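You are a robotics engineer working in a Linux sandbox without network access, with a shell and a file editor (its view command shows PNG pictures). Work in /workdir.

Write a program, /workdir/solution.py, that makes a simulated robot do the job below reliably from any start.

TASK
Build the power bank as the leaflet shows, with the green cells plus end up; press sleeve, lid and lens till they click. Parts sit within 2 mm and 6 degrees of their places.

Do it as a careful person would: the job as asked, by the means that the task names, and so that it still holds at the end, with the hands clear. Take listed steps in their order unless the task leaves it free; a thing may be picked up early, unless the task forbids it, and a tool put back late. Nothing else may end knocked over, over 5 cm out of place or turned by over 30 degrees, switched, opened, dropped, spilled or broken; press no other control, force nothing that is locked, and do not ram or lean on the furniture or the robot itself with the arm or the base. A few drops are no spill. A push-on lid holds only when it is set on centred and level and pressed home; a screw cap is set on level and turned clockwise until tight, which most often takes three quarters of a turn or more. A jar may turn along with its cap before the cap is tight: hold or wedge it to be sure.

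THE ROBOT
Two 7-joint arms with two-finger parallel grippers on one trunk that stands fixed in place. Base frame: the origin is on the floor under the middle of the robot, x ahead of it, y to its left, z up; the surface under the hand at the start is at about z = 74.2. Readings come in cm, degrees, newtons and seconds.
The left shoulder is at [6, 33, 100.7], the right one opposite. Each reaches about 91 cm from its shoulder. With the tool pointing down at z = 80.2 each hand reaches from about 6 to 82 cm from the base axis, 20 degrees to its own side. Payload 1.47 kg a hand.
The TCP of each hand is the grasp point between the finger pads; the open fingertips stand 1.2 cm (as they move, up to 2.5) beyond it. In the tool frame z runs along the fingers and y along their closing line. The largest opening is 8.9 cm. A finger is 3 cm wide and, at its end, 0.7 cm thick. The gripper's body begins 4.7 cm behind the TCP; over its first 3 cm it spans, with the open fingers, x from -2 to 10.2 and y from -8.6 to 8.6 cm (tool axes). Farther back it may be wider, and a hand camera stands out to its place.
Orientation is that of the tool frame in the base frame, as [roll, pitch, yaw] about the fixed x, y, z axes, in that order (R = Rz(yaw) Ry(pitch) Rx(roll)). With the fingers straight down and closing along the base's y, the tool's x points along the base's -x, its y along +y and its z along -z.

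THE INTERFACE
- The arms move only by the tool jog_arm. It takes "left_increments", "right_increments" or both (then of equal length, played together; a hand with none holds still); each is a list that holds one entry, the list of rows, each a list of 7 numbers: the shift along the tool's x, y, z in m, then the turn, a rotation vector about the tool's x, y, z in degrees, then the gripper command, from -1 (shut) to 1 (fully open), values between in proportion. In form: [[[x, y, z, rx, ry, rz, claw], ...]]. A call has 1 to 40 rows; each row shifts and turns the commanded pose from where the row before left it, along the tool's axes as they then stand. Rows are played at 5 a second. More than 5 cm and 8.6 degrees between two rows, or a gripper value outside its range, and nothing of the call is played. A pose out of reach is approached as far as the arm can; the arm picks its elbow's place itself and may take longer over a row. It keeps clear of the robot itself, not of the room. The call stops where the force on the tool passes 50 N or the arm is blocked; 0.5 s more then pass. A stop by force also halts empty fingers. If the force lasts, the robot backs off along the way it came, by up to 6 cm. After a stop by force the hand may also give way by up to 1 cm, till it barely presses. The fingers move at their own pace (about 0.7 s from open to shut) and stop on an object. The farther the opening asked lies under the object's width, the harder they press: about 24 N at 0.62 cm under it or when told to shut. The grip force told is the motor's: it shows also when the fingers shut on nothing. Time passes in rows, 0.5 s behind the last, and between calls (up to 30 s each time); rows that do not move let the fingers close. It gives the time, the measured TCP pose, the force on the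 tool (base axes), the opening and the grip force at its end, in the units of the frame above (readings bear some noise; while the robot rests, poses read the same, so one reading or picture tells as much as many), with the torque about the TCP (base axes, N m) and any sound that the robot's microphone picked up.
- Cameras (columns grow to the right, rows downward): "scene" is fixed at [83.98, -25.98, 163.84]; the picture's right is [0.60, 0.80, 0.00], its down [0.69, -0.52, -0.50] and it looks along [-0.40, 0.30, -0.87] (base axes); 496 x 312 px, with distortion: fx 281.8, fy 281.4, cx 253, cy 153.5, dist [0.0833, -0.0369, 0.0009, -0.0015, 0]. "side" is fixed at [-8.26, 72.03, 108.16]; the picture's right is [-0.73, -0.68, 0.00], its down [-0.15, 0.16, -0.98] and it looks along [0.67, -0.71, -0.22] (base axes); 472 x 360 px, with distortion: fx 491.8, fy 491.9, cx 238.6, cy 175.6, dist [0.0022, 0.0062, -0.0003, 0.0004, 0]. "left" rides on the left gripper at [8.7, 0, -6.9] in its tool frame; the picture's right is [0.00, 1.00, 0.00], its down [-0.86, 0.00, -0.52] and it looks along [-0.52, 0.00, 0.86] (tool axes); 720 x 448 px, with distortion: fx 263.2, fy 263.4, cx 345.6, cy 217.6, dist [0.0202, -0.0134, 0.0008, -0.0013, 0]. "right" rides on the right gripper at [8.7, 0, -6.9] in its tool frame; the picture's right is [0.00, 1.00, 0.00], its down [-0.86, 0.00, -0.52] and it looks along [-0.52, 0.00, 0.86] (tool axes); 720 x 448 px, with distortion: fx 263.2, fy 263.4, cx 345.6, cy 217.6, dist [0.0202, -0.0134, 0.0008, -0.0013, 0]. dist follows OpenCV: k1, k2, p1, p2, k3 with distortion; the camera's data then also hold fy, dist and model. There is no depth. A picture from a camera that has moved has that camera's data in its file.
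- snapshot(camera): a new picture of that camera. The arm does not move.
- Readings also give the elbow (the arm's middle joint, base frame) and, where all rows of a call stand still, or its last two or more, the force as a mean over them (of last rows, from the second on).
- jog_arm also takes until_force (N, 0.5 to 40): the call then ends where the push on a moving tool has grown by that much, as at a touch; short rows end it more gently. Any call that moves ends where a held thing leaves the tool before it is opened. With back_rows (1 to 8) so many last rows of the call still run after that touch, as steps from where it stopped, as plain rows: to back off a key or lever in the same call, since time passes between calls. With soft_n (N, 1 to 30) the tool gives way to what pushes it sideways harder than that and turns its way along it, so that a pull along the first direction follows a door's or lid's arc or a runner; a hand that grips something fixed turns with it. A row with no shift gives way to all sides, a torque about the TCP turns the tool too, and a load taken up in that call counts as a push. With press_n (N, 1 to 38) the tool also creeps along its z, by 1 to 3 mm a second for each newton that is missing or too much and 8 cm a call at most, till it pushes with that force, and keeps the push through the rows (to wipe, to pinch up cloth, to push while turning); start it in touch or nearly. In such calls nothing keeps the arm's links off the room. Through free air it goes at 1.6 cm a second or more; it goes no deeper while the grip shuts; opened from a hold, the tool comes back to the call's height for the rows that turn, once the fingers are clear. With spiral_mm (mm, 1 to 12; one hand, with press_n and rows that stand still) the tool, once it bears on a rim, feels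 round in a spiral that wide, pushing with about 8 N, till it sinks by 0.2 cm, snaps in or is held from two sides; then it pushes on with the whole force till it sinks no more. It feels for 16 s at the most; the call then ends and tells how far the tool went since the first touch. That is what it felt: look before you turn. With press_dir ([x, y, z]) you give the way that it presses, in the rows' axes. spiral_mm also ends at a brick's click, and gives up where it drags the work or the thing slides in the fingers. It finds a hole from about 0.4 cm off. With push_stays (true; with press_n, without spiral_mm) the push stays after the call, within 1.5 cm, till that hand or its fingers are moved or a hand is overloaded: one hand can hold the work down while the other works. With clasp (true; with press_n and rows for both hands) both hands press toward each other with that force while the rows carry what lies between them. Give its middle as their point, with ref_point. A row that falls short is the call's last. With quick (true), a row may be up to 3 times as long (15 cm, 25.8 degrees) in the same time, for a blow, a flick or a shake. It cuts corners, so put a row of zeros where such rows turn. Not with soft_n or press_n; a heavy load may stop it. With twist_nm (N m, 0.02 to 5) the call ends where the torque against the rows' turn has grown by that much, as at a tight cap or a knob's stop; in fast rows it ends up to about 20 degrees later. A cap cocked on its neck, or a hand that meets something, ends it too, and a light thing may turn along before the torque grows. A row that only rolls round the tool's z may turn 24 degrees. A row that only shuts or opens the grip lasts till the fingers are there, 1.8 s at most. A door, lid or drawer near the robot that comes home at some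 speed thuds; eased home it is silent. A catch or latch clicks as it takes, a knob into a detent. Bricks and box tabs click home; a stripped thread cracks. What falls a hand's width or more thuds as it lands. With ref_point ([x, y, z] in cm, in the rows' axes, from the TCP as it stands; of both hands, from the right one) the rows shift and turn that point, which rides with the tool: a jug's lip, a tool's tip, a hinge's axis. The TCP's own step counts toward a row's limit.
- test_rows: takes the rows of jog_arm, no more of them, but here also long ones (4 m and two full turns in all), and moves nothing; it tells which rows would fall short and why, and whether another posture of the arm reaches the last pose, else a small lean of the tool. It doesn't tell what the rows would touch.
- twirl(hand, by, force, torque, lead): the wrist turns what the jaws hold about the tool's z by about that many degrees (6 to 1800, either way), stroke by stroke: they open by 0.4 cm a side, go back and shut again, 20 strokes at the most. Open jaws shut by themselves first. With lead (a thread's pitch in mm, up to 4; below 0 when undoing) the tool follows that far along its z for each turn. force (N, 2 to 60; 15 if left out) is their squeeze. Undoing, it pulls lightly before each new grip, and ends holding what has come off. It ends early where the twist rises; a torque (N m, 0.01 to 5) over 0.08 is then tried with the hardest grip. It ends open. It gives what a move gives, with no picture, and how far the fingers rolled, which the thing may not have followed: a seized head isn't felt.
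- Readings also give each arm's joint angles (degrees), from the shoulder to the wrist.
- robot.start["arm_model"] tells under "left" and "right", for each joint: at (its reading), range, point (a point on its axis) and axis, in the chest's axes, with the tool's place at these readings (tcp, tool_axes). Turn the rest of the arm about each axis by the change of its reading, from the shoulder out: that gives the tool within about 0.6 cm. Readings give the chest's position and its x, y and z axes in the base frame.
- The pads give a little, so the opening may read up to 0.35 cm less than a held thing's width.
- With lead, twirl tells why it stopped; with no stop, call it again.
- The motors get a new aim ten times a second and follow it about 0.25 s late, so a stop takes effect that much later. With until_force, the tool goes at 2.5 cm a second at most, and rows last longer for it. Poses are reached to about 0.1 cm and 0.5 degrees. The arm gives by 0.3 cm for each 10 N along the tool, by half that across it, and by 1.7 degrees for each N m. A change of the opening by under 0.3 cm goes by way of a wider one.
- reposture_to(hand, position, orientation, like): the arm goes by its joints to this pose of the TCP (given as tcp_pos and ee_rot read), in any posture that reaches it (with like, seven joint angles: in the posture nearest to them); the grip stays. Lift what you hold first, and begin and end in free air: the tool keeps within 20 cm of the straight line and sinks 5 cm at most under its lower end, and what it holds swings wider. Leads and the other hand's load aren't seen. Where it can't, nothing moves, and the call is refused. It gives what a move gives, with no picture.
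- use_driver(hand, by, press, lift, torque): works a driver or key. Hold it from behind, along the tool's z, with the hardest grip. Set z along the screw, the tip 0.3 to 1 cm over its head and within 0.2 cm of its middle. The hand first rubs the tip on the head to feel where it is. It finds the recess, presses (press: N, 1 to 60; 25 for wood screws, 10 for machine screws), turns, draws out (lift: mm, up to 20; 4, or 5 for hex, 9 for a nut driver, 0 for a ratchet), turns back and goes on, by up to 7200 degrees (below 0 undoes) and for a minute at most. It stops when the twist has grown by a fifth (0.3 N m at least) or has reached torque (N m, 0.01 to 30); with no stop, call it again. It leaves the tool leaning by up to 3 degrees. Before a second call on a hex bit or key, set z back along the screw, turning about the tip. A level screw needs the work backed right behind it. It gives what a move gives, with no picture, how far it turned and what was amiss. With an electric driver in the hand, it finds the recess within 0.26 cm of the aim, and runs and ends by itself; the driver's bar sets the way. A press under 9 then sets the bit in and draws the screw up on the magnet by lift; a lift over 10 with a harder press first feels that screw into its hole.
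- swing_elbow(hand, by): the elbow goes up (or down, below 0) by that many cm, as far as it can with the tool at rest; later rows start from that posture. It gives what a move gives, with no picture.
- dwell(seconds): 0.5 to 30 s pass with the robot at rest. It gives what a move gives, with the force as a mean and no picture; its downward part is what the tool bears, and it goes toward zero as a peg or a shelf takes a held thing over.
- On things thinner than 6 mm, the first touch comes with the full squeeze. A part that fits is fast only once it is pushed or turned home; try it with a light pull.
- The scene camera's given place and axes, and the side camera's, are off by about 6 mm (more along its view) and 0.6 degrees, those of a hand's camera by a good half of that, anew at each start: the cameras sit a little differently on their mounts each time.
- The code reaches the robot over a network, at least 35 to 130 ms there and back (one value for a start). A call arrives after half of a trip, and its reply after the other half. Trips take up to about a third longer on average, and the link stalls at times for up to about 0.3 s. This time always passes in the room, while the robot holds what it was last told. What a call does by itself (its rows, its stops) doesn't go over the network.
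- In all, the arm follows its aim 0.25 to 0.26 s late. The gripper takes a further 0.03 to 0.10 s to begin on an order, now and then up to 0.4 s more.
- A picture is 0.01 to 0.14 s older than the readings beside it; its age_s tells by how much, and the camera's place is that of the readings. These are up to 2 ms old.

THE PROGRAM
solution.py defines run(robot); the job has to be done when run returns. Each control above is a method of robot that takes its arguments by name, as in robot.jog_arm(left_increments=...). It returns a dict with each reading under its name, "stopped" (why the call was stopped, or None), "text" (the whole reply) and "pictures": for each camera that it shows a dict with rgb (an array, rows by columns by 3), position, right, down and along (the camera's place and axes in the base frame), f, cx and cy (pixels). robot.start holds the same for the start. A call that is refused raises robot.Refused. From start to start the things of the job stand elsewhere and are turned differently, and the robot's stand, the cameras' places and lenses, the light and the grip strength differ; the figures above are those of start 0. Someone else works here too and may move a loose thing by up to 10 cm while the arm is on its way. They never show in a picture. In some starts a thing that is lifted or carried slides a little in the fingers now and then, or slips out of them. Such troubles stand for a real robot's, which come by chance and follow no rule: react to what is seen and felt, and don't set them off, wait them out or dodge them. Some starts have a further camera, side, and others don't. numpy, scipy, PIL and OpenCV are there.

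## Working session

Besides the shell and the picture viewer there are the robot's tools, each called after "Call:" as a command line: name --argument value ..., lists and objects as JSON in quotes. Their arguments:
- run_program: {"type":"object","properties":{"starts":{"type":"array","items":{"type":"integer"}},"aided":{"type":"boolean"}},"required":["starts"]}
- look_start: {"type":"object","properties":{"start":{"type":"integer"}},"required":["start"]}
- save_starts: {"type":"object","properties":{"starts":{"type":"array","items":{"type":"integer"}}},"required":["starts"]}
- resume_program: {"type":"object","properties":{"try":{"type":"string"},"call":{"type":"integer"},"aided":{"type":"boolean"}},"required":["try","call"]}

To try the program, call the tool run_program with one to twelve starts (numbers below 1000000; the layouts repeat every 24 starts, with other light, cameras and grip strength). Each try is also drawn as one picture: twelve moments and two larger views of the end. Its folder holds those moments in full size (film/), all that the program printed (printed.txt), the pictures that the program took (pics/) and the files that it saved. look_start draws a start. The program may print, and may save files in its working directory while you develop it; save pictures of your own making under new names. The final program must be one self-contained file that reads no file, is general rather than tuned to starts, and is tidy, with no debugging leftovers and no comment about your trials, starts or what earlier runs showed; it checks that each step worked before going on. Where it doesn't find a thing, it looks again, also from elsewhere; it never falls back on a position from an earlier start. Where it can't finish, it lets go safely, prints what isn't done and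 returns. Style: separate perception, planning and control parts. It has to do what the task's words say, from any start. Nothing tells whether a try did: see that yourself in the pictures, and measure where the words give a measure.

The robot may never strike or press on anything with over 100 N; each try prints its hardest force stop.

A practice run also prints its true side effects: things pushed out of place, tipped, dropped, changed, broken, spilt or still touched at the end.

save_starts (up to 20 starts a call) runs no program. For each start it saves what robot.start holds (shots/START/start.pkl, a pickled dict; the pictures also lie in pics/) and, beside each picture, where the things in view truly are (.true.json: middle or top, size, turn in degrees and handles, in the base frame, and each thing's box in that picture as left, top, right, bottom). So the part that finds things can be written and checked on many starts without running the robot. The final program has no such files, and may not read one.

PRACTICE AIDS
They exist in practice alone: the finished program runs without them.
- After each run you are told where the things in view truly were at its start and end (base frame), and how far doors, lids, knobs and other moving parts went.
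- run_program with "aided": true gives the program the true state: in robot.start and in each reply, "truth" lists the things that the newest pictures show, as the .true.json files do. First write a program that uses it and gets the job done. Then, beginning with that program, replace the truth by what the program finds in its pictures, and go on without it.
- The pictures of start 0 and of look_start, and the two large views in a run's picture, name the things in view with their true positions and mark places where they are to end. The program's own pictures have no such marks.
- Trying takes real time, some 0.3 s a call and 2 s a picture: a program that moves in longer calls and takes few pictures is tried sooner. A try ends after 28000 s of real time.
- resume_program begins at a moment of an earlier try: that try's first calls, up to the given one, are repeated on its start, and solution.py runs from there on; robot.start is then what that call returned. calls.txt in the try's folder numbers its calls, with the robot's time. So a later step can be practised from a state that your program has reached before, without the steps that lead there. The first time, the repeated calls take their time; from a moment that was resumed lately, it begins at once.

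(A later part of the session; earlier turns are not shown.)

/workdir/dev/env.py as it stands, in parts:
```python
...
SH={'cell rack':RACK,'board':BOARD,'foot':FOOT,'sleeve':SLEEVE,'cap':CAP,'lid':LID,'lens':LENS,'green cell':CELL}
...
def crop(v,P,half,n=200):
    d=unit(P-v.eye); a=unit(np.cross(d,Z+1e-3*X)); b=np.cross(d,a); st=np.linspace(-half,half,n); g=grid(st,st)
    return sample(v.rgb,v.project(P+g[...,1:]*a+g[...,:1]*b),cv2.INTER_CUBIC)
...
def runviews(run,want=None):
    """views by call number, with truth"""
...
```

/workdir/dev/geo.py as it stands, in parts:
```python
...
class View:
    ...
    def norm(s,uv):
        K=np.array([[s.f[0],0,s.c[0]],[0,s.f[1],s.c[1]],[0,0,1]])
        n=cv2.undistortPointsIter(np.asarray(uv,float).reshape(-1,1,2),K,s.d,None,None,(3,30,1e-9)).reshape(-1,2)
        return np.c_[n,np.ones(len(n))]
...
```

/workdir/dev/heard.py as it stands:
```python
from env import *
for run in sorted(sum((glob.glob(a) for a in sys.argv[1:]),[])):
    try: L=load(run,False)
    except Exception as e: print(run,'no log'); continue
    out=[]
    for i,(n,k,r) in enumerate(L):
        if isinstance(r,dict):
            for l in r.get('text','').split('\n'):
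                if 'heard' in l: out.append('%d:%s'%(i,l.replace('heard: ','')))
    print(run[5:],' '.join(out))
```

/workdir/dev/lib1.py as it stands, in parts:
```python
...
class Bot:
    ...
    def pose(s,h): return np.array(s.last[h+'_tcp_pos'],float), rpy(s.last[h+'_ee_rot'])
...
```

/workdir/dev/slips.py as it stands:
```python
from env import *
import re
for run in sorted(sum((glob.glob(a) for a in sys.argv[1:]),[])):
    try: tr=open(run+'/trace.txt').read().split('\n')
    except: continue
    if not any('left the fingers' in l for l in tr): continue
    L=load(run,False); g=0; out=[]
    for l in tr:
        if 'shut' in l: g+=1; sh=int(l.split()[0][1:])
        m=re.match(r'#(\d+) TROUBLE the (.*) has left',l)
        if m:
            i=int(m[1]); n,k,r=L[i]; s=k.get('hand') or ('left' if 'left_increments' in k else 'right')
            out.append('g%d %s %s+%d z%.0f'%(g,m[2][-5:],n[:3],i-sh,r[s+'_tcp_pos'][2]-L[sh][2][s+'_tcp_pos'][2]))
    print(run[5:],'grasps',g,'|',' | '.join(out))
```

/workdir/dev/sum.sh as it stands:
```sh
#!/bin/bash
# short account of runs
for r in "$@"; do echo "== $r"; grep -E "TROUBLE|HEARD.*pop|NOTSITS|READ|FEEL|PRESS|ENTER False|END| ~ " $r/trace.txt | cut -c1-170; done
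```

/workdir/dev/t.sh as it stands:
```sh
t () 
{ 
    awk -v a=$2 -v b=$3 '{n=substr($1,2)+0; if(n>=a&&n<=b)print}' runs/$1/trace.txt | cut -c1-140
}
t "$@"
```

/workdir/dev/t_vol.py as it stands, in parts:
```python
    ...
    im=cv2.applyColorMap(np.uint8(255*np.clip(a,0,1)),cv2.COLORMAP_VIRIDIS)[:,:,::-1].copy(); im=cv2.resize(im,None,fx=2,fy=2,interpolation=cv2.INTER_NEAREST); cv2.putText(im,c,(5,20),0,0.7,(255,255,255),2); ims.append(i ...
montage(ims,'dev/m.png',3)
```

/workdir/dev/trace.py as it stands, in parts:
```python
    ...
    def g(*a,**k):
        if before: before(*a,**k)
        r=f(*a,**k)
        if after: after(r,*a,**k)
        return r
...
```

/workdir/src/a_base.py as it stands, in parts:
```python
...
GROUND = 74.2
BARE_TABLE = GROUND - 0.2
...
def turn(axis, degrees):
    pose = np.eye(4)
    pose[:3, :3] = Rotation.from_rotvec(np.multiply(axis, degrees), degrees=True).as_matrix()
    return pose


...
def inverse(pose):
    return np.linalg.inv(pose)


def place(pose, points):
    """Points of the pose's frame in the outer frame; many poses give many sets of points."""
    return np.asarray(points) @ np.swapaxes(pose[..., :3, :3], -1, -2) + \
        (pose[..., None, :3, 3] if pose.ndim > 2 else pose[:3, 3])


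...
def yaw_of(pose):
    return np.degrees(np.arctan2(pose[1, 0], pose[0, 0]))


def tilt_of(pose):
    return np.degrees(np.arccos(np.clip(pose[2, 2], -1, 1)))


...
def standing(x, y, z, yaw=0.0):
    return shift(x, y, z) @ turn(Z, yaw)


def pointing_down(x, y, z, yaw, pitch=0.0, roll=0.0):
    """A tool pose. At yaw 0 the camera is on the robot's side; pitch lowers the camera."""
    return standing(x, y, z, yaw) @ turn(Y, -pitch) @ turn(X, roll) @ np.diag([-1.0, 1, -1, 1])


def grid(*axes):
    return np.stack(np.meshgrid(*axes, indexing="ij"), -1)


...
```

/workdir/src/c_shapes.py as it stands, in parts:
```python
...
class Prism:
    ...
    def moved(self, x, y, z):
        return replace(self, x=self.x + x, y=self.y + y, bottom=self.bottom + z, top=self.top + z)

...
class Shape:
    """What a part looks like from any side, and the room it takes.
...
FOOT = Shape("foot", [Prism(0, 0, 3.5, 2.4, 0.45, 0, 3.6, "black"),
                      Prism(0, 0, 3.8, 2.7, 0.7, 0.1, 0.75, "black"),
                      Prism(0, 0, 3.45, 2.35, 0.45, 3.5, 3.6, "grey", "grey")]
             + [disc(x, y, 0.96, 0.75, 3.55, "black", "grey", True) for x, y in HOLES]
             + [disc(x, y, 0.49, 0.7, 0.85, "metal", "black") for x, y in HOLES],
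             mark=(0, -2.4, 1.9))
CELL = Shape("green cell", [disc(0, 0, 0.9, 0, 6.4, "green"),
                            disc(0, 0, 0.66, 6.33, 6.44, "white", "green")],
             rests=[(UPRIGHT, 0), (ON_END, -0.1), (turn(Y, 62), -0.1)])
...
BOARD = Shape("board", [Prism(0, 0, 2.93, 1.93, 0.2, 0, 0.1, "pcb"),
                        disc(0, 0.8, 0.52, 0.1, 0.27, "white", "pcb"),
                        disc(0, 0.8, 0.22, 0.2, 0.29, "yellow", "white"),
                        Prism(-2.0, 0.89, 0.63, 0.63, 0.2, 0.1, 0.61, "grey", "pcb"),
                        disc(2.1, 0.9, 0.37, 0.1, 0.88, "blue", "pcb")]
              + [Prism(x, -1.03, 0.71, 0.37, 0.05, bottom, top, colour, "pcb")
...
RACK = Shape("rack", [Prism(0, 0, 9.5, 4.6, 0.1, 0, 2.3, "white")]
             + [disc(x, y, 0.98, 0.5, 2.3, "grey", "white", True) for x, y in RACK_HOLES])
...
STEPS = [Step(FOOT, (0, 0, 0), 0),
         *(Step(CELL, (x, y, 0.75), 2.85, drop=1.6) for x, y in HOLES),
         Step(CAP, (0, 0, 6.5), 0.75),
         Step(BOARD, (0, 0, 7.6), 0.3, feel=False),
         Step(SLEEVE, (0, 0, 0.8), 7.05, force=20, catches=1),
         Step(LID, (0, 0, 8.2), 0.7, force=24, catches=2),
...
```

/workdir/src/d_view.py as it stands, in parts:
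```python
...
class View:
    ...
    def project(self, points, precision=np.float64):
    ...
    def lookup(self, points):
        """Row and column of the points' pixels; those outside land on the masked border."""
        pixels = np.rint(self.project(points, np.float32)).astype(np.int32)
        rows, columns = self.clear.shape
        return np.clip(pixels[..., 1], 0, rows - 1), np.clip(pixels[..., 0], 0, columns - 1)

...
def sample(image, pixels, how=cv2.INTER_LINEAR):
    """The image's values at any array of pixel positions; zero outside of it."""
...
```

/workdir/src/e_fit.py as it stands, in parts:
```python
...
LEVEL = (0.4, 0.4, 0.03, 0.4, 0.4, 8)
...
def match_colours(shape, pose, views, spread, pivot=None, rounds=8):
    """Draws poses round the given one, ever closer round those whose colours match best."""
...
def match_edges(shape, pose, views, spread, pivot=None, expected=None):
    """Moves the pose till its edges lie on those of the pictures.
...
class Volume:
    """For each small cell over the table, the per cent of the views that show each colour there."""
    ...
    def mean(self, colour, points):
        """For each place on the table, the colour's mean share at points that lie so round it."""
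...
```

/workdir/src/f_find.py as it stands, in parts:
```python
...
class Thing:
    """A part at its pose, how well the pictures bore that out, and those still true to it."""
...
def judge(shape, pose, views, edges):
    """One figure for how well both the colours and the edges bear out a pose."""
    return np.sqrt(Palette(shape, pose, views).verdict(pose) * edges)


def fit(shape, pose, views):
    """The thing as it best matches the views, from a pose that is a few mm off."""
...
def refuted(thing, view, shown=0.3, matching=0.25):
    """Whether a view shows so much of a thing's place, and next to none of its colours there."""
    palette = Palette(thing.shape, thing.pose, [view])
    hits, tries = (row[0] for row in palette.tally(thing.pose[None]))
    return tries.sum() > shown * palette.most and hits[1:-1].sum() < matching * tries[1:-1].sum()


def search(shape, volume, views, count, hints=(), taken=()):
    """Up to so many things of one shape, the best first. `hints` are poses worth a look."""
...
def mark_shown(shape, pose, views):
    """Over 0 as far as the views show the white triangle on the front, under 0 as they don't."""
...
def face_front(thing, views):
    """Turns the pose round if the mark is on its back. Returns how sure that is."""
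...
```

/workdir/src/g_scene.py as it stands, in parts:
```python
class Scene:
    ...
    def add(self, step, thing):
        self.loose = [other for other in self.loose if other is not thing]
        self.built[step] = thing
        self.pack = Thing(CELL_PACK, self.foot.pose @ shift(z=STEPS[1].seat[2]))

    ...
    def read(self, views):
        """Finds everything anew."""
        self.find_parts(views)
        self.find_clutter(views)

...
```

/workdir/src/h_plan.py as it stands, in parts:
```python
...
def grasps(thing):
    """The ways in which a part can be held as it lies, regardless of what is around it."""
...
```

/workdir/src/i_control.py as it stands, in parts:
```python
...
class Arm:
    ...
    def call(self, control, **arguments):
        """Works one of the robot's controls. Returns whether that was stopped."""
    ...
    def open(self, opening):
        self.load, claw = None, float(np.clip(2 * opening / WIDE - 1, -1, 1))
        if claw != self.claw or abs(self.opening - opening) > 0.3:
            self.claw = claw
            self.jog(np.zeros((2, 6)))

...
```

```bash
cd /workdir && dev/sum.sh runs/028_start29 runs/028_start27 runs/028_start30; python dev/heard.py 'runs/028*'; python dev/slips.py 'runs/028*'; sed -n 1,32p runs/028_start29/trace.txt | cut -c1-150
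```

```text
== runs/028_start29
#62 READ 20 missing [] built 0 doubt ['green cell'] oard0.71 foot0.93 eeve0.96 cap0.90 lid0.85 lens0.87 cell0.93 cell0.90 cell0.88 cell0.83 cell0.81 cell0.71
#74 READ 24 missing [] built 0 doubt ['green cell'] oard0.71 foot0.93 eeve0.94 cap0.90 lid0.85 lens0.89 cell0.96 cell0.90 cell0.88 cell0.84 cell0.81 cell0.68
#74 MOVE foot right (52.4,-2.4,78.4 y166 t0) ~ (48.7,-1.0,78.4 y-90 t0) c0.0 o6.1 cpu65 wall257
#89 TROUBLE the foot has left the fingers
#152 READ 20 missing [] built 0 doubt ['board', 'green cell'] oard0.75 foot0.94 eeve0.95 cap0.90 lid0.86 lens0.87 cell0.91 cell0.91 cell0.89 cell0.82 cell0.79 cell0.76
#178 READ 28 missing [] built 0 doubt ['board', 'green cell'] oard0.79 foot0.94 eeve0.94 cap0.90 lid0.86 lens0.86 cell0.95 cell0.92 cell0.89 cell0.88 cell0.83 cell0.70
#178 MOVE foot right (48.5,-0.4,78.4 y-110 t0) ~ (48.7,-1.0,78.4 y-60 t0) c0.3 o6.1 cpu127 wall460
#381 MOVE green cell left (69.7,14.7,77.4 y2 t25) ~ (51.5,11.9,77.4 y177 t25) c2.9 o3.1 cpu140 wall685
#405 MOVE green cell left (46.9,12.0,77.3 y177 t45) ~ (49.8,14.2,80.2 y-93 t45) c4.5 o3.1 cpu142 wall712
#482 TROUBLE the cap has left the fingers
#545 READ 20 missing [] built 7 doubt [] oard0.71 eeve0.95 cap0.95 lid0.86 lens0.88
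#612 MOVE sleeve left (73.4,5.8,80.5 y27 t12) ~ (49.1,13.0,80.4 y0 t12) c1.1 o6.8 cpu173 wall943
#659   FEEL went [-0.01  0.18 -2.84] F [0.7 1.3 1.1]  ['stopped in row 3 (left hand): it sank and bears again, or is held from two sides; the commanded pose is now th']
#661   FEEL went [0.22 0.47 0.01] F [ 3.1 -1.2  6. ]  []
#665 PRESS sleeve
#670 TROUBLE the bank does not show where it should be
#733 READ 20 missing ['cap', 'green cell'] built 0 doubt ['foot'] oard0.85 foot0.52 eeve0.89 lid0.87 lens0.88
#828 READ 51 missing ['foot', 'cap', 'green cell'] built 0 doubt [] oard0.77 eeve0.89 lid0.91 lens0.92
#828 TROUBLE the foot is not to be found
#890 READ 20 missing ['cap', 'green cell'] built 0 doubt ['foot'] oard0.83 foot0.55 eeve0.89 lid0.86 lens0.87
#985 READ 51 missing ['foot', 'cap', 'green cell'] built 0 doubt [] oard0.77 eeve0.90 lid0.91 lens0.93
#985 TROUBLE the foot is not to be found
#1047 READ 20 missing ['cap', 'green cell'] built 0 doubt ['foot'] oard0.84 foot0.55 eeve0.90 lid0.86 lens0.87
#1142 READ 51 missing ['foot', 'cap', 'green cell'] built 0 doubt [] oard0.79 eeve0.88 lid0.91 lens0.92
#1142 TROUBLE the foot is not to be found
#1204 READ 20 missing ['cap', 'green cell'] built 0 doubt ['foot'] oard0.85 foot0.55 eeve0.90 lid0.86 lens0.89
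#1299 READ 51 missing ['foot', 'cap', 'green cell'] built 0 doubt [] oard0.77 eeve0.88 lid0.89 lens0.93
#1299 TROUBLE the foot is not to be found
#1301 END cpu441 wall2066 mem563
== runs/028_start27
#62 READ 20 missing [] built 0 doubt ['green cell'] oard0.74 foot0.93 eeve0.94 cap0.93 lid0.90 lens0.83 cell0.96 cell0.95 cell0.93 cell0.89 cell0.86 cell0.84
#74 READ 24 missing [] built 0 doubt ['green cell'] oard0.74 foot0.93 eeve0.94 cap0.93 lid0.90 lens0.84 cell0.95 cell0.94 cell0.93 cell0.86 cell0.86 cell0.85
#74 MOVE foot left (63.4,8.5,78.4 y-164 t0) ~ (55.0,-7.3,78.4 y-90 t0) c1.1 o6.1 cpu60 wall245
#87 TROUBLE the foot has left the fingers
#151 READ 20 missing [] built 0 doubt ['green cell'] oard0.74 foot0.91 eeve0.94 cap0.93 lid0.90 lens0.85 cell0.95 cell0.94 cell0.93 cell0.90 cell0.86 cell0.86
#163 READ 24 missing [] built 0 doubt ['green cell'] oard0.74 foot0.91 eeve0.94 cap0.93 lid0.90 lens0.86 cell0.97 cell0.94 cell0.93 cell0.88 cell0.87 cell0.86
#163 MOVE foot left (64.1,7.0,78.4 y15 t0) ~ (55.0,-7.3,78.4 y90 t0) c1.1 o6.1 cpu117 wall423
#265 TROUBLE the green cell has left the fingers
#329 READ 20 missing [] built 3 doubt ['sleeve', 'green cell'] oard0.74 eeve0.94 cap0.93 lid0.90 lens0.85 cell0.95 cell0.94 cell0.93 cell0.86
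#355 READ 28 missing [] built 3 doubt ['green cell'] oard0.74 eeve0.91 cap0.92 lid0.87 lens0.85 cell0.94 cell0.92 cell0.90 cell0.85
#355 MOVE green cell left (78.5,14.4,81.2 y168 t12) ~ (56.8,8.4,81.1 y45 t12) c1.3 o3.1 cpu193 wall724
#409   FEEL went [-0.01 -0.03 -1.42] F [ 0.  -0.6  0.7]  ['stopped in row 3 (right hand): it sank and bears again, or is held from two sides; the commanded pose is now t'
#418 MOVE green cell right (75.6,-4.9,81.2 y-159 t12) ~ (63.8,-14.6,81.1 y45 t12) c2.1 o3.1 cpu201 wall802
#475 MOVE green cell right (66.5,1.5,81.2 y99 t12) ~ (64.2,-14.6,81.1 y-60 t12) c9.8 o2.5 cpu205 wall866
#486 TROUBLE the green cell does not show in the fingers as it should
#555 READ 20 missing [] built 5 doubt ['green cell'] oard0.74 eeve0.95 cap0.93 lid0.91 lens0.83 cell0.95 cell0.82
#567 READ 24 missing [] built 5 doubt ['green cell'] oard0.74 eeve0.95 cap0.93 lid0.91 lens0.84 cell0.88 cell0.82
#601 MOVE green cell left (63.0,40.6,76.9 y-160 t0) ~ (55.5,8.4,77.0 y9 t0) c0.0 o3.1 cpu254 wall1041
#624 MOVE green cell left (54.3,7.8,77.4 y-171 t45) ~ (55.6,10.4,80.2 y-51 t45) c4.8 o3.1 cpu256 wall1068
#680   FEEL went [-0.32 -0.42 -2.03] F [-0.3  0.   0.2]  ['stopped in row 3 (right hand): it sank and bears again, or is held from two sides; the commanded pose is now t'
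#791 MOVE lid right (75.8,-12.1,76.3 y-168 t12) ~ (50.0,5.1,76.3 y90 t12) c3.6 o8.9 cpu266 wall1253
#886 END cpu272 wall1371 mem515
== runs/028_start30
#62 READ 20 missing [] built 0 doubt ['green cell'] oard0.78 foot0.93 eeve0.92 cap0.96 lid0.95 lens0.90 cell0.91 cell0.89 cell0.88 cell0.88 cell0.87 cell0.78
#74 READ 24 missing [] built 0 doubt ['green cell'] oard0.78 foot0.93 eeve0.92 cap0.96 lid0.95 lens0.90 cell0.91 cell0.91 cell0.88 cell0.88 cell0.87 cell0.78
#74 MOVE foot left (45.5,2.9,78.4 y175 t0) ~ (43.7,0.7,78.4 y-90 t0) c0.0 o6.1 cpu57 wall236
#148 TROUBLE the green cell has left the fingers
#212 READ 20 missing [] built 2 doubt ['green cell'] oard0.78 eeve0.92 cap0.96 lid0.96 lens0.92 cell0.90 cell0.89 cell0.89 cell0.88 cell0.80
#224 READ 24 missing [] built 2 doubt ['green cell'] oard0.78 eeve0.92 cap0.96 lid0.96 lens0.91 cell0.90 cell0.90 cell0.89 cell0.89 cell0.81
#353 MOVE green cell left (47.5,34.3,77.3 y81 t15) ~ (43.5,11.8,77.3 y-177 t12) c2.0 o3.1 cpu125 wall635
#367 TROUBLE the green cell has left the fingers
#431 READ 20 missing [] built 6 doubt ['green cell'] oard0.79 eeve0.92 cap0.96 lid0.95 lens0.91 cell0.87
#443 READ 24 missing [] built 6 doubt [] oard0.79 eeve0.92 cap0.96 lid0.95 lens0.91 cell0.85
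#450 MOVE green cell left (47.6,35.0,79.6 y-90 t55) ~ (51.5,5.7,77.4 y-60 t35) c10.3 o3.1 cpu177 wall793
#462 TROUBLE the green cell does not show where it should be
#526 READ 20 missing [] built 6 doubt ['green cell'] oard0.78 eeve0.92 cap0.95 lid0.95 lens0.90 cell0.88
#538 READ 24 missing [] built 6 doubt [] oard0.78 eeve0.92 cap0.95 lid0.95 lens0.90 cell0.84
#545 MOVE green cell left (47.4,35.3,80.6 y84 t35) ~ (64.7,13.9,77.2 y90 t55) c6.1 o3.1 cpu227 wall940
#563 TROUBLE the green cell has left the fingers
#627 READ 20 missing [] built 6 doubt ['green cell'] oard0.78 eeve0.92 cap0.95 lid0.95 lens0.91 cell0.88
#639 READ 24 missing [] built 6 doubt [] oard0.78 eeve0.92 cap0.95 lid0.95 lens0.91 cell0.84
#646 MOVE green cell left (47.4,35.3,80.5 y89 t35) ~ (64.7,15.9,77.2 y90 t55) c22.2 o3.1 cpu274 wall1080
#673 MOVE green cell right (64.1,9.3,77.2 y-90 t55) ~ (46.7,-12.4,80.7 y90 t35) c5.9 o3.1 cpu276 wall1108
#780 TROUBLE the board has left the fingers
#843 READ 20 missing [] built 8 doubt [] oard0.82 eeve0.92 lid0.96 lens0.91
#847 TROUBLE the board does not show where it should be
#910 READ 20 missing [] built 8 doubt [] oard0.82 eeve0.92 lid0.96 lens0.91
#1048 END cpu327 wall1533 mem521
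028_start24 375:snap 413:snap 448:snap
028_start25 399:snap 438:snap 474:snap
028_start26 456:snap 499:snap 535:snap
028_start27 265:thud 782:snap 841:snap 876:snap
028_start28 510:snap 551:snap 588:snap
028_start29 89:thud 482:thud
028_start30 148:thud 969:snap 1001:snap 1038:snap
028_start31 485:snap 520:snap 552:snap
028_start27 grasps 20 | g1 foot jog+3 z9 | g5  cell rep+4 z11
028_start28 grasps 14 | g5  cell jog+3 z8
028_start29 grasps 15 | g1 foot rep+4 z11 | g11 cap rep+4 z11
028_start30 grasps 18 | g3  cell rep+4 z11 | g8  cell jog+3 z11 | g9  cell jog+3 z7 | g14 board rep+4 z10
#62 READ 20 missing [] built 0 doubt ['green cell'] oard0.71 foot0.93 eeve0.96 cap0.90 lid0.85 lens0.87 cell0.93 cell0.90 cell0.88 cell0.83 cell0.81 c
#74 READ 24 missing [] built 0 doubt ['green cell'] oard0.71 foot0.93 eeve0.94 cap0.90 lid0.85 lens0.89 cell0.96 cell0.90 cell0.88 cell0.84 cell0.81 c
#74 MOVE foot right (52.4,-2.4,78.4 y166 t0) ~ (48.7,-1.0,78.4 y-90 t0) c0.0 o6.1 cpu65 wall257
#79   remeasure q0.89 d [ 0.01 -0.01 -0.  ] 
#80   sink 6.23 went 6.18 lat [ 0.09 -0.08] F [-0.1  0.1  0.3]  
#82   remeasure q0.90 d [-0.01  0.    0.  ] 
#83   align miss [ 0.03 -0.02] ang 0.24
#84   sink 2.65 went 2.68 lat [0.07 0.08] F [-1.2 -0.1  0.6]  
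#85   shut 4.82
#87   inhand0 q0.88 d [-0.02  0.01  0.02] [-0.02 -0.32  0.05] 
#89   HEARD thud
#89 TROUBLE the foot has left the fingers
#152 READ 20 missing [] built 0 doubt ['board', 'green cell'] oard0.75 foot0.94 eeve0.95 cap0.90 lid0.86 lens0.87 cell0.91 cell0.91 cell0.89 cell0.82 
#178 READ 28 missing [] built 0 doubt ['board', 'green cell'] oard0.79 foot0.94 eeve0.94 cap0.90 lid0.86 lens0.86 cell0.95 cell0.92 cell0.89 cell0.88 
#178 MOVE foot right (48.5,-0.4,78.4 y-110 t0) ~ (48.7,-1.0,78.4 y-60 t0) c0.3 o6.1 cpu127 wall460
#183   remeasure q0.96 d [0.04 0.01 0.  ] 
#184   sink 6.27 went 6.33 lat [-0.01  0.02] F [-0.7 -0.8  0. ]  
#186   remeasure q0.93 d [-0.01 -0.03 -0.  ] 
#188   align miss [-0.02  0.04] ang 0.15
#189   sink 2.64 went 2.66 lat [-0.03 -0.03] F [ 0.1 -0.2 -0.4]  
#190   shut 4.79
#192   inhand0 q0.94 d [-0.04  0.06  0.02] [ 0.03 -0.24  0.06] 
#196   inhand q0.94 d [-0.03  0.11  0.01] [ 0.05 -0.06  0.05] 
#197   sink 10.04 went 10.18 lat [0.   0.01] F [-0.6 -0.1 -0.4]  
#198   sink 1.60 went 0.64 lat [-0.02  0.  ] F [-0.9  0.   0.8] STOP 
#202   remeasure q0.96 d [-0.08  0.06  0.  ] 
#202 MOVE green cell left (55.3,7.4,81.9 y-135 t0) > (48.5,1.5,84.2 y30 t0) c0.0 o3.1 cpu129 wall496
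#207   remeasure q0.74 d [ 0.01 -0.03  0.  ] 
#208   sink 3.35 went 3.41 lat [-0.07 -0.04] F [0.4 0.9 0.2]  
#210   remeasure q0.73 d [0. 0. 0.] 
#213   align miss [-0.02 -0.09] ang 0.23
#214   sink 2.22 went 2.25 lat [-0.02 -0.09] F [0.  0.4 0.4]  
```

```bash
cd /workdir && sed -n '/^#476/,$p' runs/028_start29/trace.txt | grep -v "align miss" | head -70 | cut -c1-150; cat > dev/t1.py <<'EOF'
from env import *
V=runviews('runs/028_start29'); ks=[k for k in V if 483<k<=545]
P=standing(48.8,-0.7,GROUND,-59); ims=[]
for k in ks:
    v=V[k]; a,b=mark_shown(FOOT,P,[v]),mark_shown(FOOT,P@turn(Z,180),[v])
    if a or b:
        print(k,v.eye,'%.2f %.2f'%(a,b)); im=np.ascontiguousarray(np.uint8(np.clip(crop(v,P[:3,3]+3*Z,7,260)*v.gain*1.2,0,255))); cv2.putText(im,'%d %.2f %.2f'%(k,a,b),(3,15),0,.5,(255,0,255),1); ims.append(im)
ims+= [0*ims[0]]*(-len(ims)%5)
cv2.imwrite('dev/m.png',np.vstack([np.hstack(ims[i:i+5]) for i in range(0,len(ims),5)])[...,::-1])
EOF
python dev/t1.py
```

```text
#477   sink 2.21 went 2.28 lat [-0.04  0.04] F [-0.7  0.1  0.5]  
#478   shut 4.8
#480   inhand0 q0.99 d [-0.01  0.05 -0.01] [-0.01 -0.3  -0.  ] 
#482   HEARD thud
#482 TROUBLE the cap has left the fingers
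#545 READ 20 missing [] built 7 doubt [] oard0.71 eeve0.95 cap0.95 lid0.86 lens0.88
#545 MOVE cap right (64.8,-17.7,76.6 y149 t0) > (48.5,-1.0,83.2 y120 t0) c0.3 o6.1 cpu169 wall869
#550   remeasure q0.99 d [-0.05  0.03  0.  ] 
#551   sink 8.51 went 8.46 lat [ 0.03 -0.14] F [ 0.1 -0.1  0.2]  
#553   remeasure q0.99 d [ 0.01 -0.01  0.  ] 
#556   sink 2.25 went 2.37 lat [0.06 0.1 ] F [-0.3 -0.2  0.4]  
#557   shut 4.83
#559   inhand0 q0.99 d [-0.02 -0.02 -0.01] [ 0.02 -0.36 -0.03] 
#563   inhand q0.99 d [ 0.01  0.02 -0.03] [ 0.02 -0.1  -0.03] 
#563   follow cells q0.94 d [-0.02  0.01  0.  ] 0.2 
#567   inhand q0.97 d [-0.    0.01 -0.  ] [-0.    0.18 -0.02] 
#567   follow cells q0.93 d [0. 0. 0.] 0.1 
#570   sink 0.50 went 0.49 lat [-0.01  0.01] F [ 0.5  0.3 -0.1]  
#571   sink 1.41 went 1.03 lat [-0.01 -0.  ] F [0.6 0.2 0.4] STOP 
#571   ENTER True h -0.02
#579   SITS cap q0.96 [-0.01  0.   -0.1 ] 
#579 MOVE board right (57.0,-11.5,77.6 y144 t1) > (49.4,-0.5,85.2 y120 t0) c0.2 o1.6 cpu171 wall910
#583   remeasure q0.66 d [-0.1   0.04  0.  ] 
#585   sink 8.54 went 8.54 lat [ 0.03 -0.13] F [ 0.5 -0.5 -0.4]  
#587   remeasure q0.64 d [-0.01  0.01  0.  ] 
#589   sink 1.38 went 1.24 lat [0.02 0.03] F [-0.1  0.4 -0.6]  
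#590   shut 0.74
#592   inhand0 q0.65 d [-0.06  0.1  -0.01] [-0.08  0.01  0.05] 
#596   inhand q0.53 d [-0.    0.08 -0.01] [-0.09 -0.04  0.04] 
#596   follow cap q1.00 d [0.   0.01 0.  ] -0.0 
#600   inhand q0.51 d [0.   0.08 0.03] [-0.09 -0.05  0.03] 
#600   follow cap q0.98 d [ 0. -0.  0.] 0.1 
#602   sink 0.52 went 0.62 lat [ 0.04 -0.01] F [-1.  -0.5  0.8]  
#604   sink 0.96 went 0.60 lat [-0.05  0.02] F [ 0.3 -0.2  1. ] STOP 
#604   ENTER True h -0.04
#612   SITS board q0.78 [-0.03  0.03 -0.01] 
#612 MOVE sleeve left (73.4,5.8,80.5 y27 t12) ~ (49.1,13.0,80.4 y0 t12) c1.1 o6.8 cpu173 wall943
#617   remeasure q0.93 d [0.04 0.03 0.  ] 
#618   sink 3.19 went 3.23 lat [0.13 0.07] F [-0.2 -0.4 -0.1]  
#620   remeasure q0.93 d [ 0.02 -0.    0.  ] 
#622   sink 4.92 went 4.94 lat [-0.13 -0.01] F [ 0.4 -0.8  0.2]  
#623   shut 5.42
#625   inhand0 q0.88 d [0.02 0.04 0.03] [0.06 0.04 0.07] 
#629   inhand q0.98 d [-0.01  0.02  0.01] [-0.07 -0.    0.12] 
#630   sink 11.08 went 11.05 lat [0.03 0.08] F [-0.4  0.  -1.1]  
#631   sink 1.60 went 0.83 lat [-0.04 -0.05] F [ 0.5 -0.1  0.2] STOP 
#635   remeasure q0.90 d [ 0.01 -0.04  0.  ] 
#635 MOVE sleeve left (48.7,12.9,81.2 y-180 t0) > (48.5,-1.0,82.0 y120 t0) c0.1 o6.8 cpu174 wall972
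#639   remeasure q0.98 d [-0.04 -0.02  0.  ] 
#640   sink 3.30 went 3.29 lat [0.09 0.02] F [ 0.4 -0.4 -1.2]  
#642   remeasure q0.97 d [-0.01 -0.01  0.  ] 
#644   sink 3.79 went 3.77 lat [-0.08 -0.03] F [-0.1 -0.3 -0.4]  
#645   shut 5.41
#647   inhand0 q0.98 d [-0.04  0.05 -0.  ] [-0.02 -0.14  0.12] 
#651   inhand q0.93 d [0.02 0.05 0.38] [-0.02 -0.06  0.08] 
#651   follow cap q0.99 d [-0.04 -0.12  0.  ] -0.7 
#655   inhand q0.93 d [0.02 0.03 0.01] [-0.06 -0.06  0.01] 
#655   follow cap q0.96 d [ 0.01 -0.01  0.  ] -0.0 
#657   sink 1.64 went 1.62 lat [-0.   -0.01] F [ 0.5  0.3 -0.4]  
#658   sink 7.72 went 4.64 lat [-0.03 -0.07] F [0.  0.4 0.8] STOP 
#659   FEEL went [-0.01  0.18 -2.84] F [0.7 1.3 1.1]  ['stopped in row 3 (left hand): it sank and bears again, or is held from two sides; the commande
#660   sink 0.74 went 0.00 lat [ 0.06 -0.03] F [-5.3  4.  12.8]  
#661   FEEL went [0.22 0.47 0.01] F [ 3.1 -1.2  6. ]  []
#662   sink 0.76 went 0.05 lat [-0.04 -0.06] F [-1.9  3.3 20.5]  
#662   ENTER True h -0.19
#665 PRESS sleeve
#670   follow cap q0.00 d [ 0. -0.  0.] 0.0 
#670 TROUBLE the bank does not show where it should be
#733 READ 20 missing ['cap', 'green cell'] built 0 doubt ['foot'] oard0.85 foot0.52 eeve0.89 lid0.87 lens0.88
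#828 READ 51 missing ['foot', 'cap', 'green cell'] built 0 doubt [] oard0.77 eeve0.89 lid0.91 lens0.92
487 [ 28.28   0.07 100.51] 0.00 0.00
499 [ 45.63 -24.81 105.19] -0.06 0.00
505 [ 69.11 -14.44 103.07] 0.00 -0.05
514 [ 28.98 -16.83 103.03] 0.16 0.00
518 [ 28.71   7.93 100.36] -0.08 0.00
524 [ 61.78  15.04 105.16] 0.00 -0.13
527 [ 58.9   19.59 102.74] 0.00 -0.13
530 [ 46.22  31.31 104.69] 0.00 -0.05
533 [ 58.04  30.85 104.69] 0.00 -0.09
536 [ 68.19  21.45 102.77] 0.00 -0.15
```

View /workdir/dev/m.png

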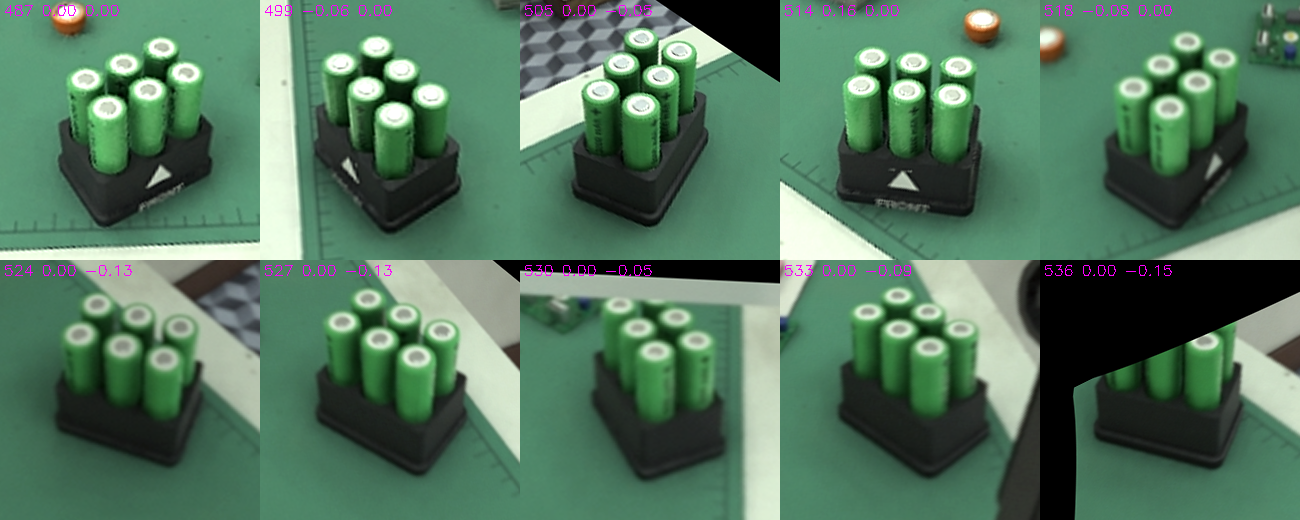

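```bash
cd /workdir && grep -E "follow foot|follow cells" runs/028_start29/trace.txt | tail -5; cat > dev/t1.py <<'EOF'
from env import *
V=runviews('runs/028_start29'); ks=[k for k in V if 483<k<=545]; vs=[V[k] for k in ks]
P=standing(48.6,-0.95,GROUND,-59.6)
steps=STEPS[:7]
shape=Shape('bank',[p.moved(*s.seat) for s in steps for p in s.shape.prisms],np.add(steps[0].seat,FOOT.mark))
f=search(shape,Volume(vs),vs,1,[P])[0]
print(f.pose[:3,3],yaw_of(f.pose),tilt_of(f.pose),f.quality)
print([ '%.2f/%.2f'%(mark_shown(shape,f.pose,[v]),mark_shown(shape,f.pose@turn(Z,180),[v])) for v in vs])
print(face_front(f,vs),yaw_of(f.pose))
ims=[]
for k in (487,499,514,518):
    v=V[k]; xs=np.linspace(-3.5,3.5,350); zs=np.linspace(3.6,0,180); g=grid(zs,xs); pts=np.stack([g[...,1],0*g[...,0]-2.4,g[...,0]],-1)
    im=np.ascontiguousarray(np.uint8(np.clip(sample(v.rgb,v.project(place(f.pose,pts)))*v.gain*1.2,0,255))); cv2.circle(im,(175,int((3.6-1.9)*50)),7,(255,0,0),1); ims.append(im)
cv2.imwrite('dev/m.png',np.hstack(ims)[...,::-1])
EOF
python dev/t1.py
```

```text
#451   follow foot q0.69 d [ 0.03 -0.03  0.  ] -0.1 
#455   follow foot q0.69 d [-0.01 -0.   -0.  ] 0.1 
#465   follow foot q0.81 d [-0.02  0.    0.  ] 0.2 
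#563   follow cells q0.94 d [-0.02  0.01  0.  ] 0.2 
#567   follow cells q0.93 d [0. 0. 0.] 0.1 
[48.52 -1.01 74.23] 119.68309141103241 0.16850748150573205 0.8547071350673113
['0.00/0.16', '0.00/0.00', '0.00/0.00', '0.00/0.00', '0.00/0.07', '0.00/0.00', '-0.06/0.00', '0.00/0.00', '0.00/0.00', '0.00/0.16', '0.00/0.10', '0.00/0.00', '-0.13/0.00', '-0.14/0.00', '-0.05/0.00', '-0.09/0.00', '-0.13/0.00', '0.00/0.00', '0.00/0.00', '0.00/0.00']
1.0934719891169737 -60.3169085889676
```

View /workdir/dev/m.png

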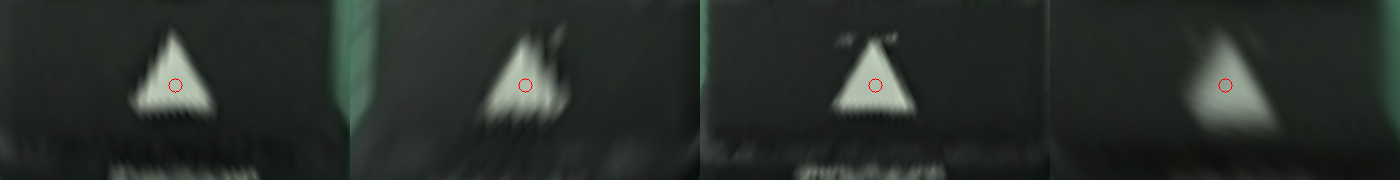

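```bash
cd /workdir && dev/t.sh 028_start27 475 492 | cut -c1-150; dev/t.sh 028_start30 353 368 | cut -c1-150;  dev/t.sh 028_start30 450 463 | cut -c1-150; dev/t.sh 028_start30 843 848 | cut -c1-150; dev/t.sh 028_start30 910 925 | cut -c1-150; cat > dev/c.py <<'EOF'
"""python dev/c.py out run:call[:x,y,z,half] ...  crops round the TCP or a point"""
from env import *
ims=[]
for a in sys.argv[1:]:
    p=a.split(':'); V=runviews('runs/'+p[0]); ks=sorted(V)
    for n in p[1].split(','):
        k=min(ks,key=lambda k:abs(k-int(n))); v=V[k]
        if len(p)>2: *P,h=map(float,p[2].split(',')); P=np.array(P)
        else: P,h=place(v.tool,3*Z),7
        im=np.ascontiguousarray(np.uint8(np.clip(crop(v,P,h,320)*v.gain*1.15,0,255))); cv2.putText(im,'%s #%d'%(p[0][4:],k),(3,15),0,.5,(255,0,255),1); ims.append(im)
n=min(4,len(ims)); ims+= [0*ims[0]]*(-len(ims)%n)
cv2.imwrite('dev/m.png',np.vstack([np.hstack(ims[i:i+n]) for i in range(0,len(ims),n)])[...,::-1])
EOF
python dev/c.py 028_start27:479,482,486:67.4,1.2,78,7 028_start30:446:47.6,36,78,7 028_start30:455,459,462:47.6,36,78,7 028_start30:847
```

```text
#475   follow foot q0.75 d [-0.   -0.04  0.  ] -0.2 
#475   SITS green cell q0.88 [0.05 0.05 0.03] 
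#475 MOVE green cell right (66.5,1.5,81.2 y99 t12) ~ (64.2,-14.6,81.1 y-60 t12) c9.8 o2.5 cpu205 wall866
#479   remeasure q0.72 d [-0.02  0.02  0.  ] 
#480   sink 3.40 went 3.45 lat [0.03 0.  ] F [0.4 0.5 1. ]  
#482   remeasure q0.66 d [0.   0.01 0.  ] 
#482   align miss [-0.03  0.01] ang 0.25
#483   sink 3.15 went 3.11 lat [-0.01  0.04] F [ 0.2 -1.2  0. ]  
#484   shut 1.82
#486   inhand0 q0.21 d [-0.04 -0.   -0.  ] [-0.  0. -0.] 
#486 TROUBLE the green cell does not show in the fingers as it should
#489   sink 9.98 went 9.97 lat [0.02 0.03] F [-0.4  0.  -1. ]  
#490   sink 1.60 went 0.76 lat [0.05 0.  ] F [ 0.7 -0.2 -0.1] STOP 
#353   follow foot q0.83 d [ 0.03 -0.    0.  ] -0.1 
#353   SITS green cell q0.83 [ 0.01 -0.02  0.11] 
#353 MOVE green cell left (47.5,34.3,77.3 y81 t15) ~ (43.5,11.8,77.3 y-177 t12) c2.0 o3.1 cpu125 wall635
#357   remeasure q0.89 d [-0.01  0.    0.  ] 
#359   sink 5.63 went 5.57 lat [-0.13  0.05] F [ 0.6 -0.7 -0.2]  
#361   remeasure q0.89 d [-0.   -0.   -0.01] 
#362   align miss [0.01 0.02] ang 0.19
#363   sink 4.95 went 4.96 lat [0.03 0.05] F [ 0.6 -0.5 -0.3]  
#364   shut 1.76
#366   inhand0 q0.61 d [-0.06  0.   -0.  ] [ 0.   -0.03 -0.01] 
#367 TROUBLE the green cell has left the fingers
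#450   remeasure q0.81 d [ 0.01 -0.02  0.  ] 
#450 MOVE green cell left (47.6,35.0,79.6 y-90 t55) ~ (51.5,5.7,77.4 y-60 t35) c10.3 o3.1 cpu177 wall793
#459   remeasure q0.65 d [-0.06 -0.07 -0.  ] 
#460   sink 3.48 went 3.49 lat [-0.01  0.03] F [ 0.2 -0.3  1. ]  
#462   remeasure q0.60 d [ 0.   -0.01  0.  ] 
#462 TROUBLE the green cell does not show where it should be
#843 READ 20 missing [] built 8 doubt [] oard0.82 eeve0.92 lid0.96 lens0.91
#843 MOVE board left (46.1,8.8,77.5 y77 t0) > (42.4,0.6,85.2 y-91 t0) c0.0 o1.6 cpu302 wall1284
#847   remeasure q0.41 d [-0.02  0.05  0.  ] 
#847 TROUBLE the board does not show where it should be
#910 READ 20 missing [] built 8 doubt [] oard0.82 eeve0.92 lid0.96 lens0.91
#910 MOVE board left (46.0,8.8,77.5 y-103 t0) > (42.4,0.6,85.2 y89 t0) c0.0 o1.6 cpu320 wall1367
#914   remeasure q0.86 d [0.03 0.01 0.  ] 
#915   sink 8.58 went 8.60 lat [0.   0.03] F [-0.2  0.  -0.4]  
#917   remeasure q0.84 d [-0.01  0.    0.  ] 
#917   align miss [ 0.02 -0.01] ang 0.16
#918   sink 1.43 went 1.41 lat [-0.02  0.  ] F [-0.4  1.2 -0.3]  
#919   shut 0.71
#921   inhand0 q0.85 d [-0.02  0.04  0.  ] [-0.03 -0.04 -0.03] 
#925   inhand q0.64 d [ 0.    0.03 -0.06] [-0.02 -0.02  0.02] 
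#925   follow cap q1.00 d [-0.01  0.05 -0.  ] 0.2 
```

View /workdir/dev/m.png

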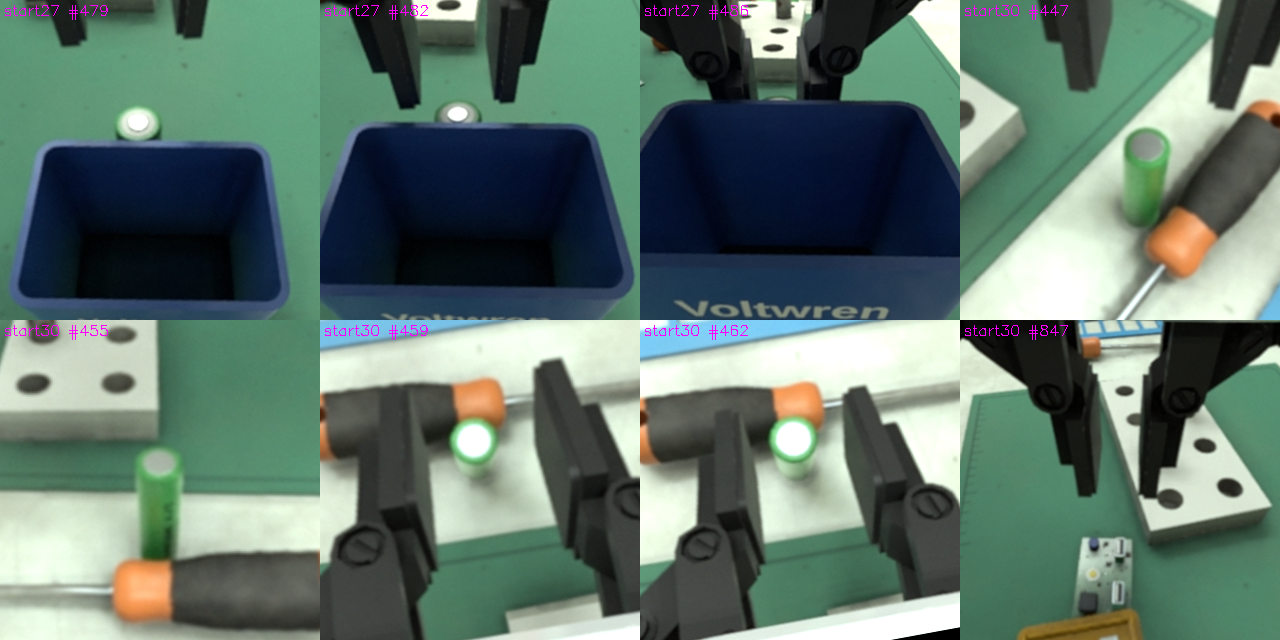

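```bash
cd /workdir && cat > dev/q.py <<'EOF'
import sys,glob,re,collections,numpy as np
D=collections.defaultdict(list)
for run in sorted(sum((glob.glob(a) for a in sys.argv[1:]),[])):
    try: L=open(run+'/trace.txt').read().split('\n')
    except: continue
    cur=''
    for l in L:
        m=re.match(r'#\d+ MOVE (green cell|\w+)',l)
        if m: cur=m[1]
        m=re.match(r'#(\d+) +(remeasure|inhand0|inhand|follow \w+|SITS|NOTSITS).*? q([\d.]+)',l)
        if m: D[(m[2],cur)].append((float(m[3]),run[5:].replace('start','')+'#'+m[1]))
for k in sorted(D):
    v=sorted(D[k]); print(k,len(v),'med %.2f'%np.median([x[0] for x in v]),' '.join('%.2f %s'%x for x in v[:4] if x[0]<0.6))
EOF
python dev/q.py 'runs/02[0128]_*'
```

```text
('NOTSITS', 'board') 2 med 0.85 
('SITS', 'board') 22 med 0.84 
('SITS', 'cap') 24 med 0.96 
('SITS', 'green cell') 144 med 0.90 
('SITS', 'lens') 22 med 0.94 
('SITS', 'lid') 22 med 0.97 
('SITS', 'sleeve') 23 med 0.93 
('follow board', 'board') 7 med 0.86 
('follow cap', 'board') 72 med 0.98 
('follow cap', 'cap') 7 med 0.95 
('follow cap', 'sleeve') 63 med 0.97 0.00 028_29#670
('follow cells', 'cap') 64 med 0.89 
('follow foot', 'green cell') 527 med 0.77 0.50 022_22#510 0.52 022_22#909 0.54 021_18#276
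('follow green', 'green cell') 42 med 0.89 
('follow lens', 'lens') 7 med 0.99 
('follow lid', 'lens') 58 med 0.95 
('follow lid', 'lid') 7 med 0.98 
('follow sleeve', 'lid') 63 med 0.88 
('follow sleeve', 'sleeve') 7 med 0.94 
('inhand', 'board') 79 med 0.76 0.51 028_29#600 0.53 028_29#596
('inhand', 'cap') 65 med 0.98 
('inhand', 'foot') 27 med 0.95 
('inhand', 'green cell') 422 med 0.86 0.59 028_27#403
('inhand', 'lens') 64 med 0.84 
('inhand', 'lid') 90 med 0.91 
('inhand', 'sleeve') 68 med 0.94 
('inhand0', 'board') 29 med 0.70 0.49 028_25#350 0.57 028_26#407 0.58 022_23#510 0.59 022_23#666
('inhand0', 'cap') 25 med 0.99 
('inhand0', 'foot') 24 med 0.93 
('inhand0', 'green cell') 200 med 0.86 0.21 028_27#486 0.58 021_17#354
('inhand0', 'lens') 22 med 0.90 
('inhand0', 'lid') 32 med 0.95 
('inhand0', 'sleeve') 28 med 0.98 
('remeasure', 'board') 77 med 0.80 0.41 028_30#847 0.51 028_25#346 0.53 028_25#343
('remeasure', 'cap') 66 med 0.97 0.47 020_6#286
('remeasure', 'foot') 90 med 0.91 0.52 022_22#108
('remeasure', 'green cell') 554 med 0.84 0.51 022_20#514 0.59 028_26#314 0.59 028_27#624
('remeasure', 'lens') 60 med 0.93 0.38 021_14#1035
('remeasure', 'lid') 83 med 0.92 
('remeasure', 'sleeve') 83 med 0.94 0.44 021_18#432 0.52 020_12#494
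```

```bash
cd /workdir && cat > dev/t1.py <<'EOF'
from env import *
import collections
rng=np.random.default_rng(1); D=collections.defaultdict(list)
def fol(th,vs):
    pose=match_colours(th.shape,th.pose,vs,LEVEL); pose,e=match_edges(th.shape,pose,vs,LEVEL,expected=th.pose)
    return e,judge(th.shape,pose,vs,e),refuted(Thing(th.shape,pose),vs[-1])
for run in ('021_start7','021_start15','022_start20','022_start22'):
    ks=[int(l.split()[0][1:]) for l in open('runs/'+run+'/trace.txt') if 'remeasure' in l]
    V=runviews('runs/'+run,ks)
    for k in ks[::2]:
        v=V[k]
        for key,shape in SH.items():
            if shape is RACK: continue
            P=standing(*(v.tool[:2,3]+rng.normal(0,2,2)),GROUND,rng.uniform(0,360))
            if any(key in t['name'] and np.linalg.norm(P[:2,3]-t['centre'][:2])<2.5 for t in v.truth or []): continue
            if v.clear[v.lookup(place(P,shape.cloud))].mean()<0.5: continue
            D[key].append(fol(Thing(shape,P),[v]))
for key,v in D.items():
    v=np.array(v); print(key,len(v),'edges pct',np.percentile(v[:,0],[50,90,97,100]),'q',np.percentile(v[:,1],[50,90,97,100]))
V=runviews('runs/028_start30',[447,450,459,462,847])
print(fol(Thing(CELL,standing(47.6,36.6,BARE_TABLE)),[V[447],V[450]]))
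th=fit(CELL,standing(47.6,36.6,BARE_TABLE),[V[447],V[450]]); print(th.pose[:3,3],th.quality)
for k in (459,462): print(k,fol(th,[V[k]]))
g=[g for g in grasps(Thing(BOARD,np.eye(4))) if g.square][0]
print(fol(Thing(BOARD,pointing_down(46.1,8.8,77.5,77)@inverse(g.tool)),[V[847]]))
EOF
python dev/t1.py
```

```text
board 70 edges pct [0.13 0.2  0.22 0.29] q [0.11 0.17 0.19 0.21]
foot 69 edges pct [0.15 0.23 0.3  0.55] q [0.13 0.27 0.36 0.6 ]
sleeve 71 edges pct [0.09 0.18 0.22 0.4 ] q [0.1  0.14 0.2  0.54]
cap 70 edges pct [0.08 0.16 0.2  0.47] q [0.1  0.16 0.19 0.55]
lid 70 edges pct [0.13 0.23 0.31 0.92] q [0.17 0.35 0.47 0.91]
lens 69 edges pct [0.13 0.35 0.54 0.72] q [0.12 0.31 0.38 0.83]
green cell 50 edges pct [0.1  0.25 0.33 0.37] q [0.1  0.36 0.39 0.4 ]
(np.float64(0.9130434782559074), np.float64(0.8190021390331809), np.False_)
[47.74 37.45 74.45] 0.7188497100280938
459 (np.float64(0.42499999999468746), np.float64(0.47367557221910667), np.False_)
462 (np.float64(0.46753246752639566), np.float64(0.5209847827047647), np.False_)
(np.float64(0.42592592592329676), np.float64(0.3933803458868414), np.False_)
```

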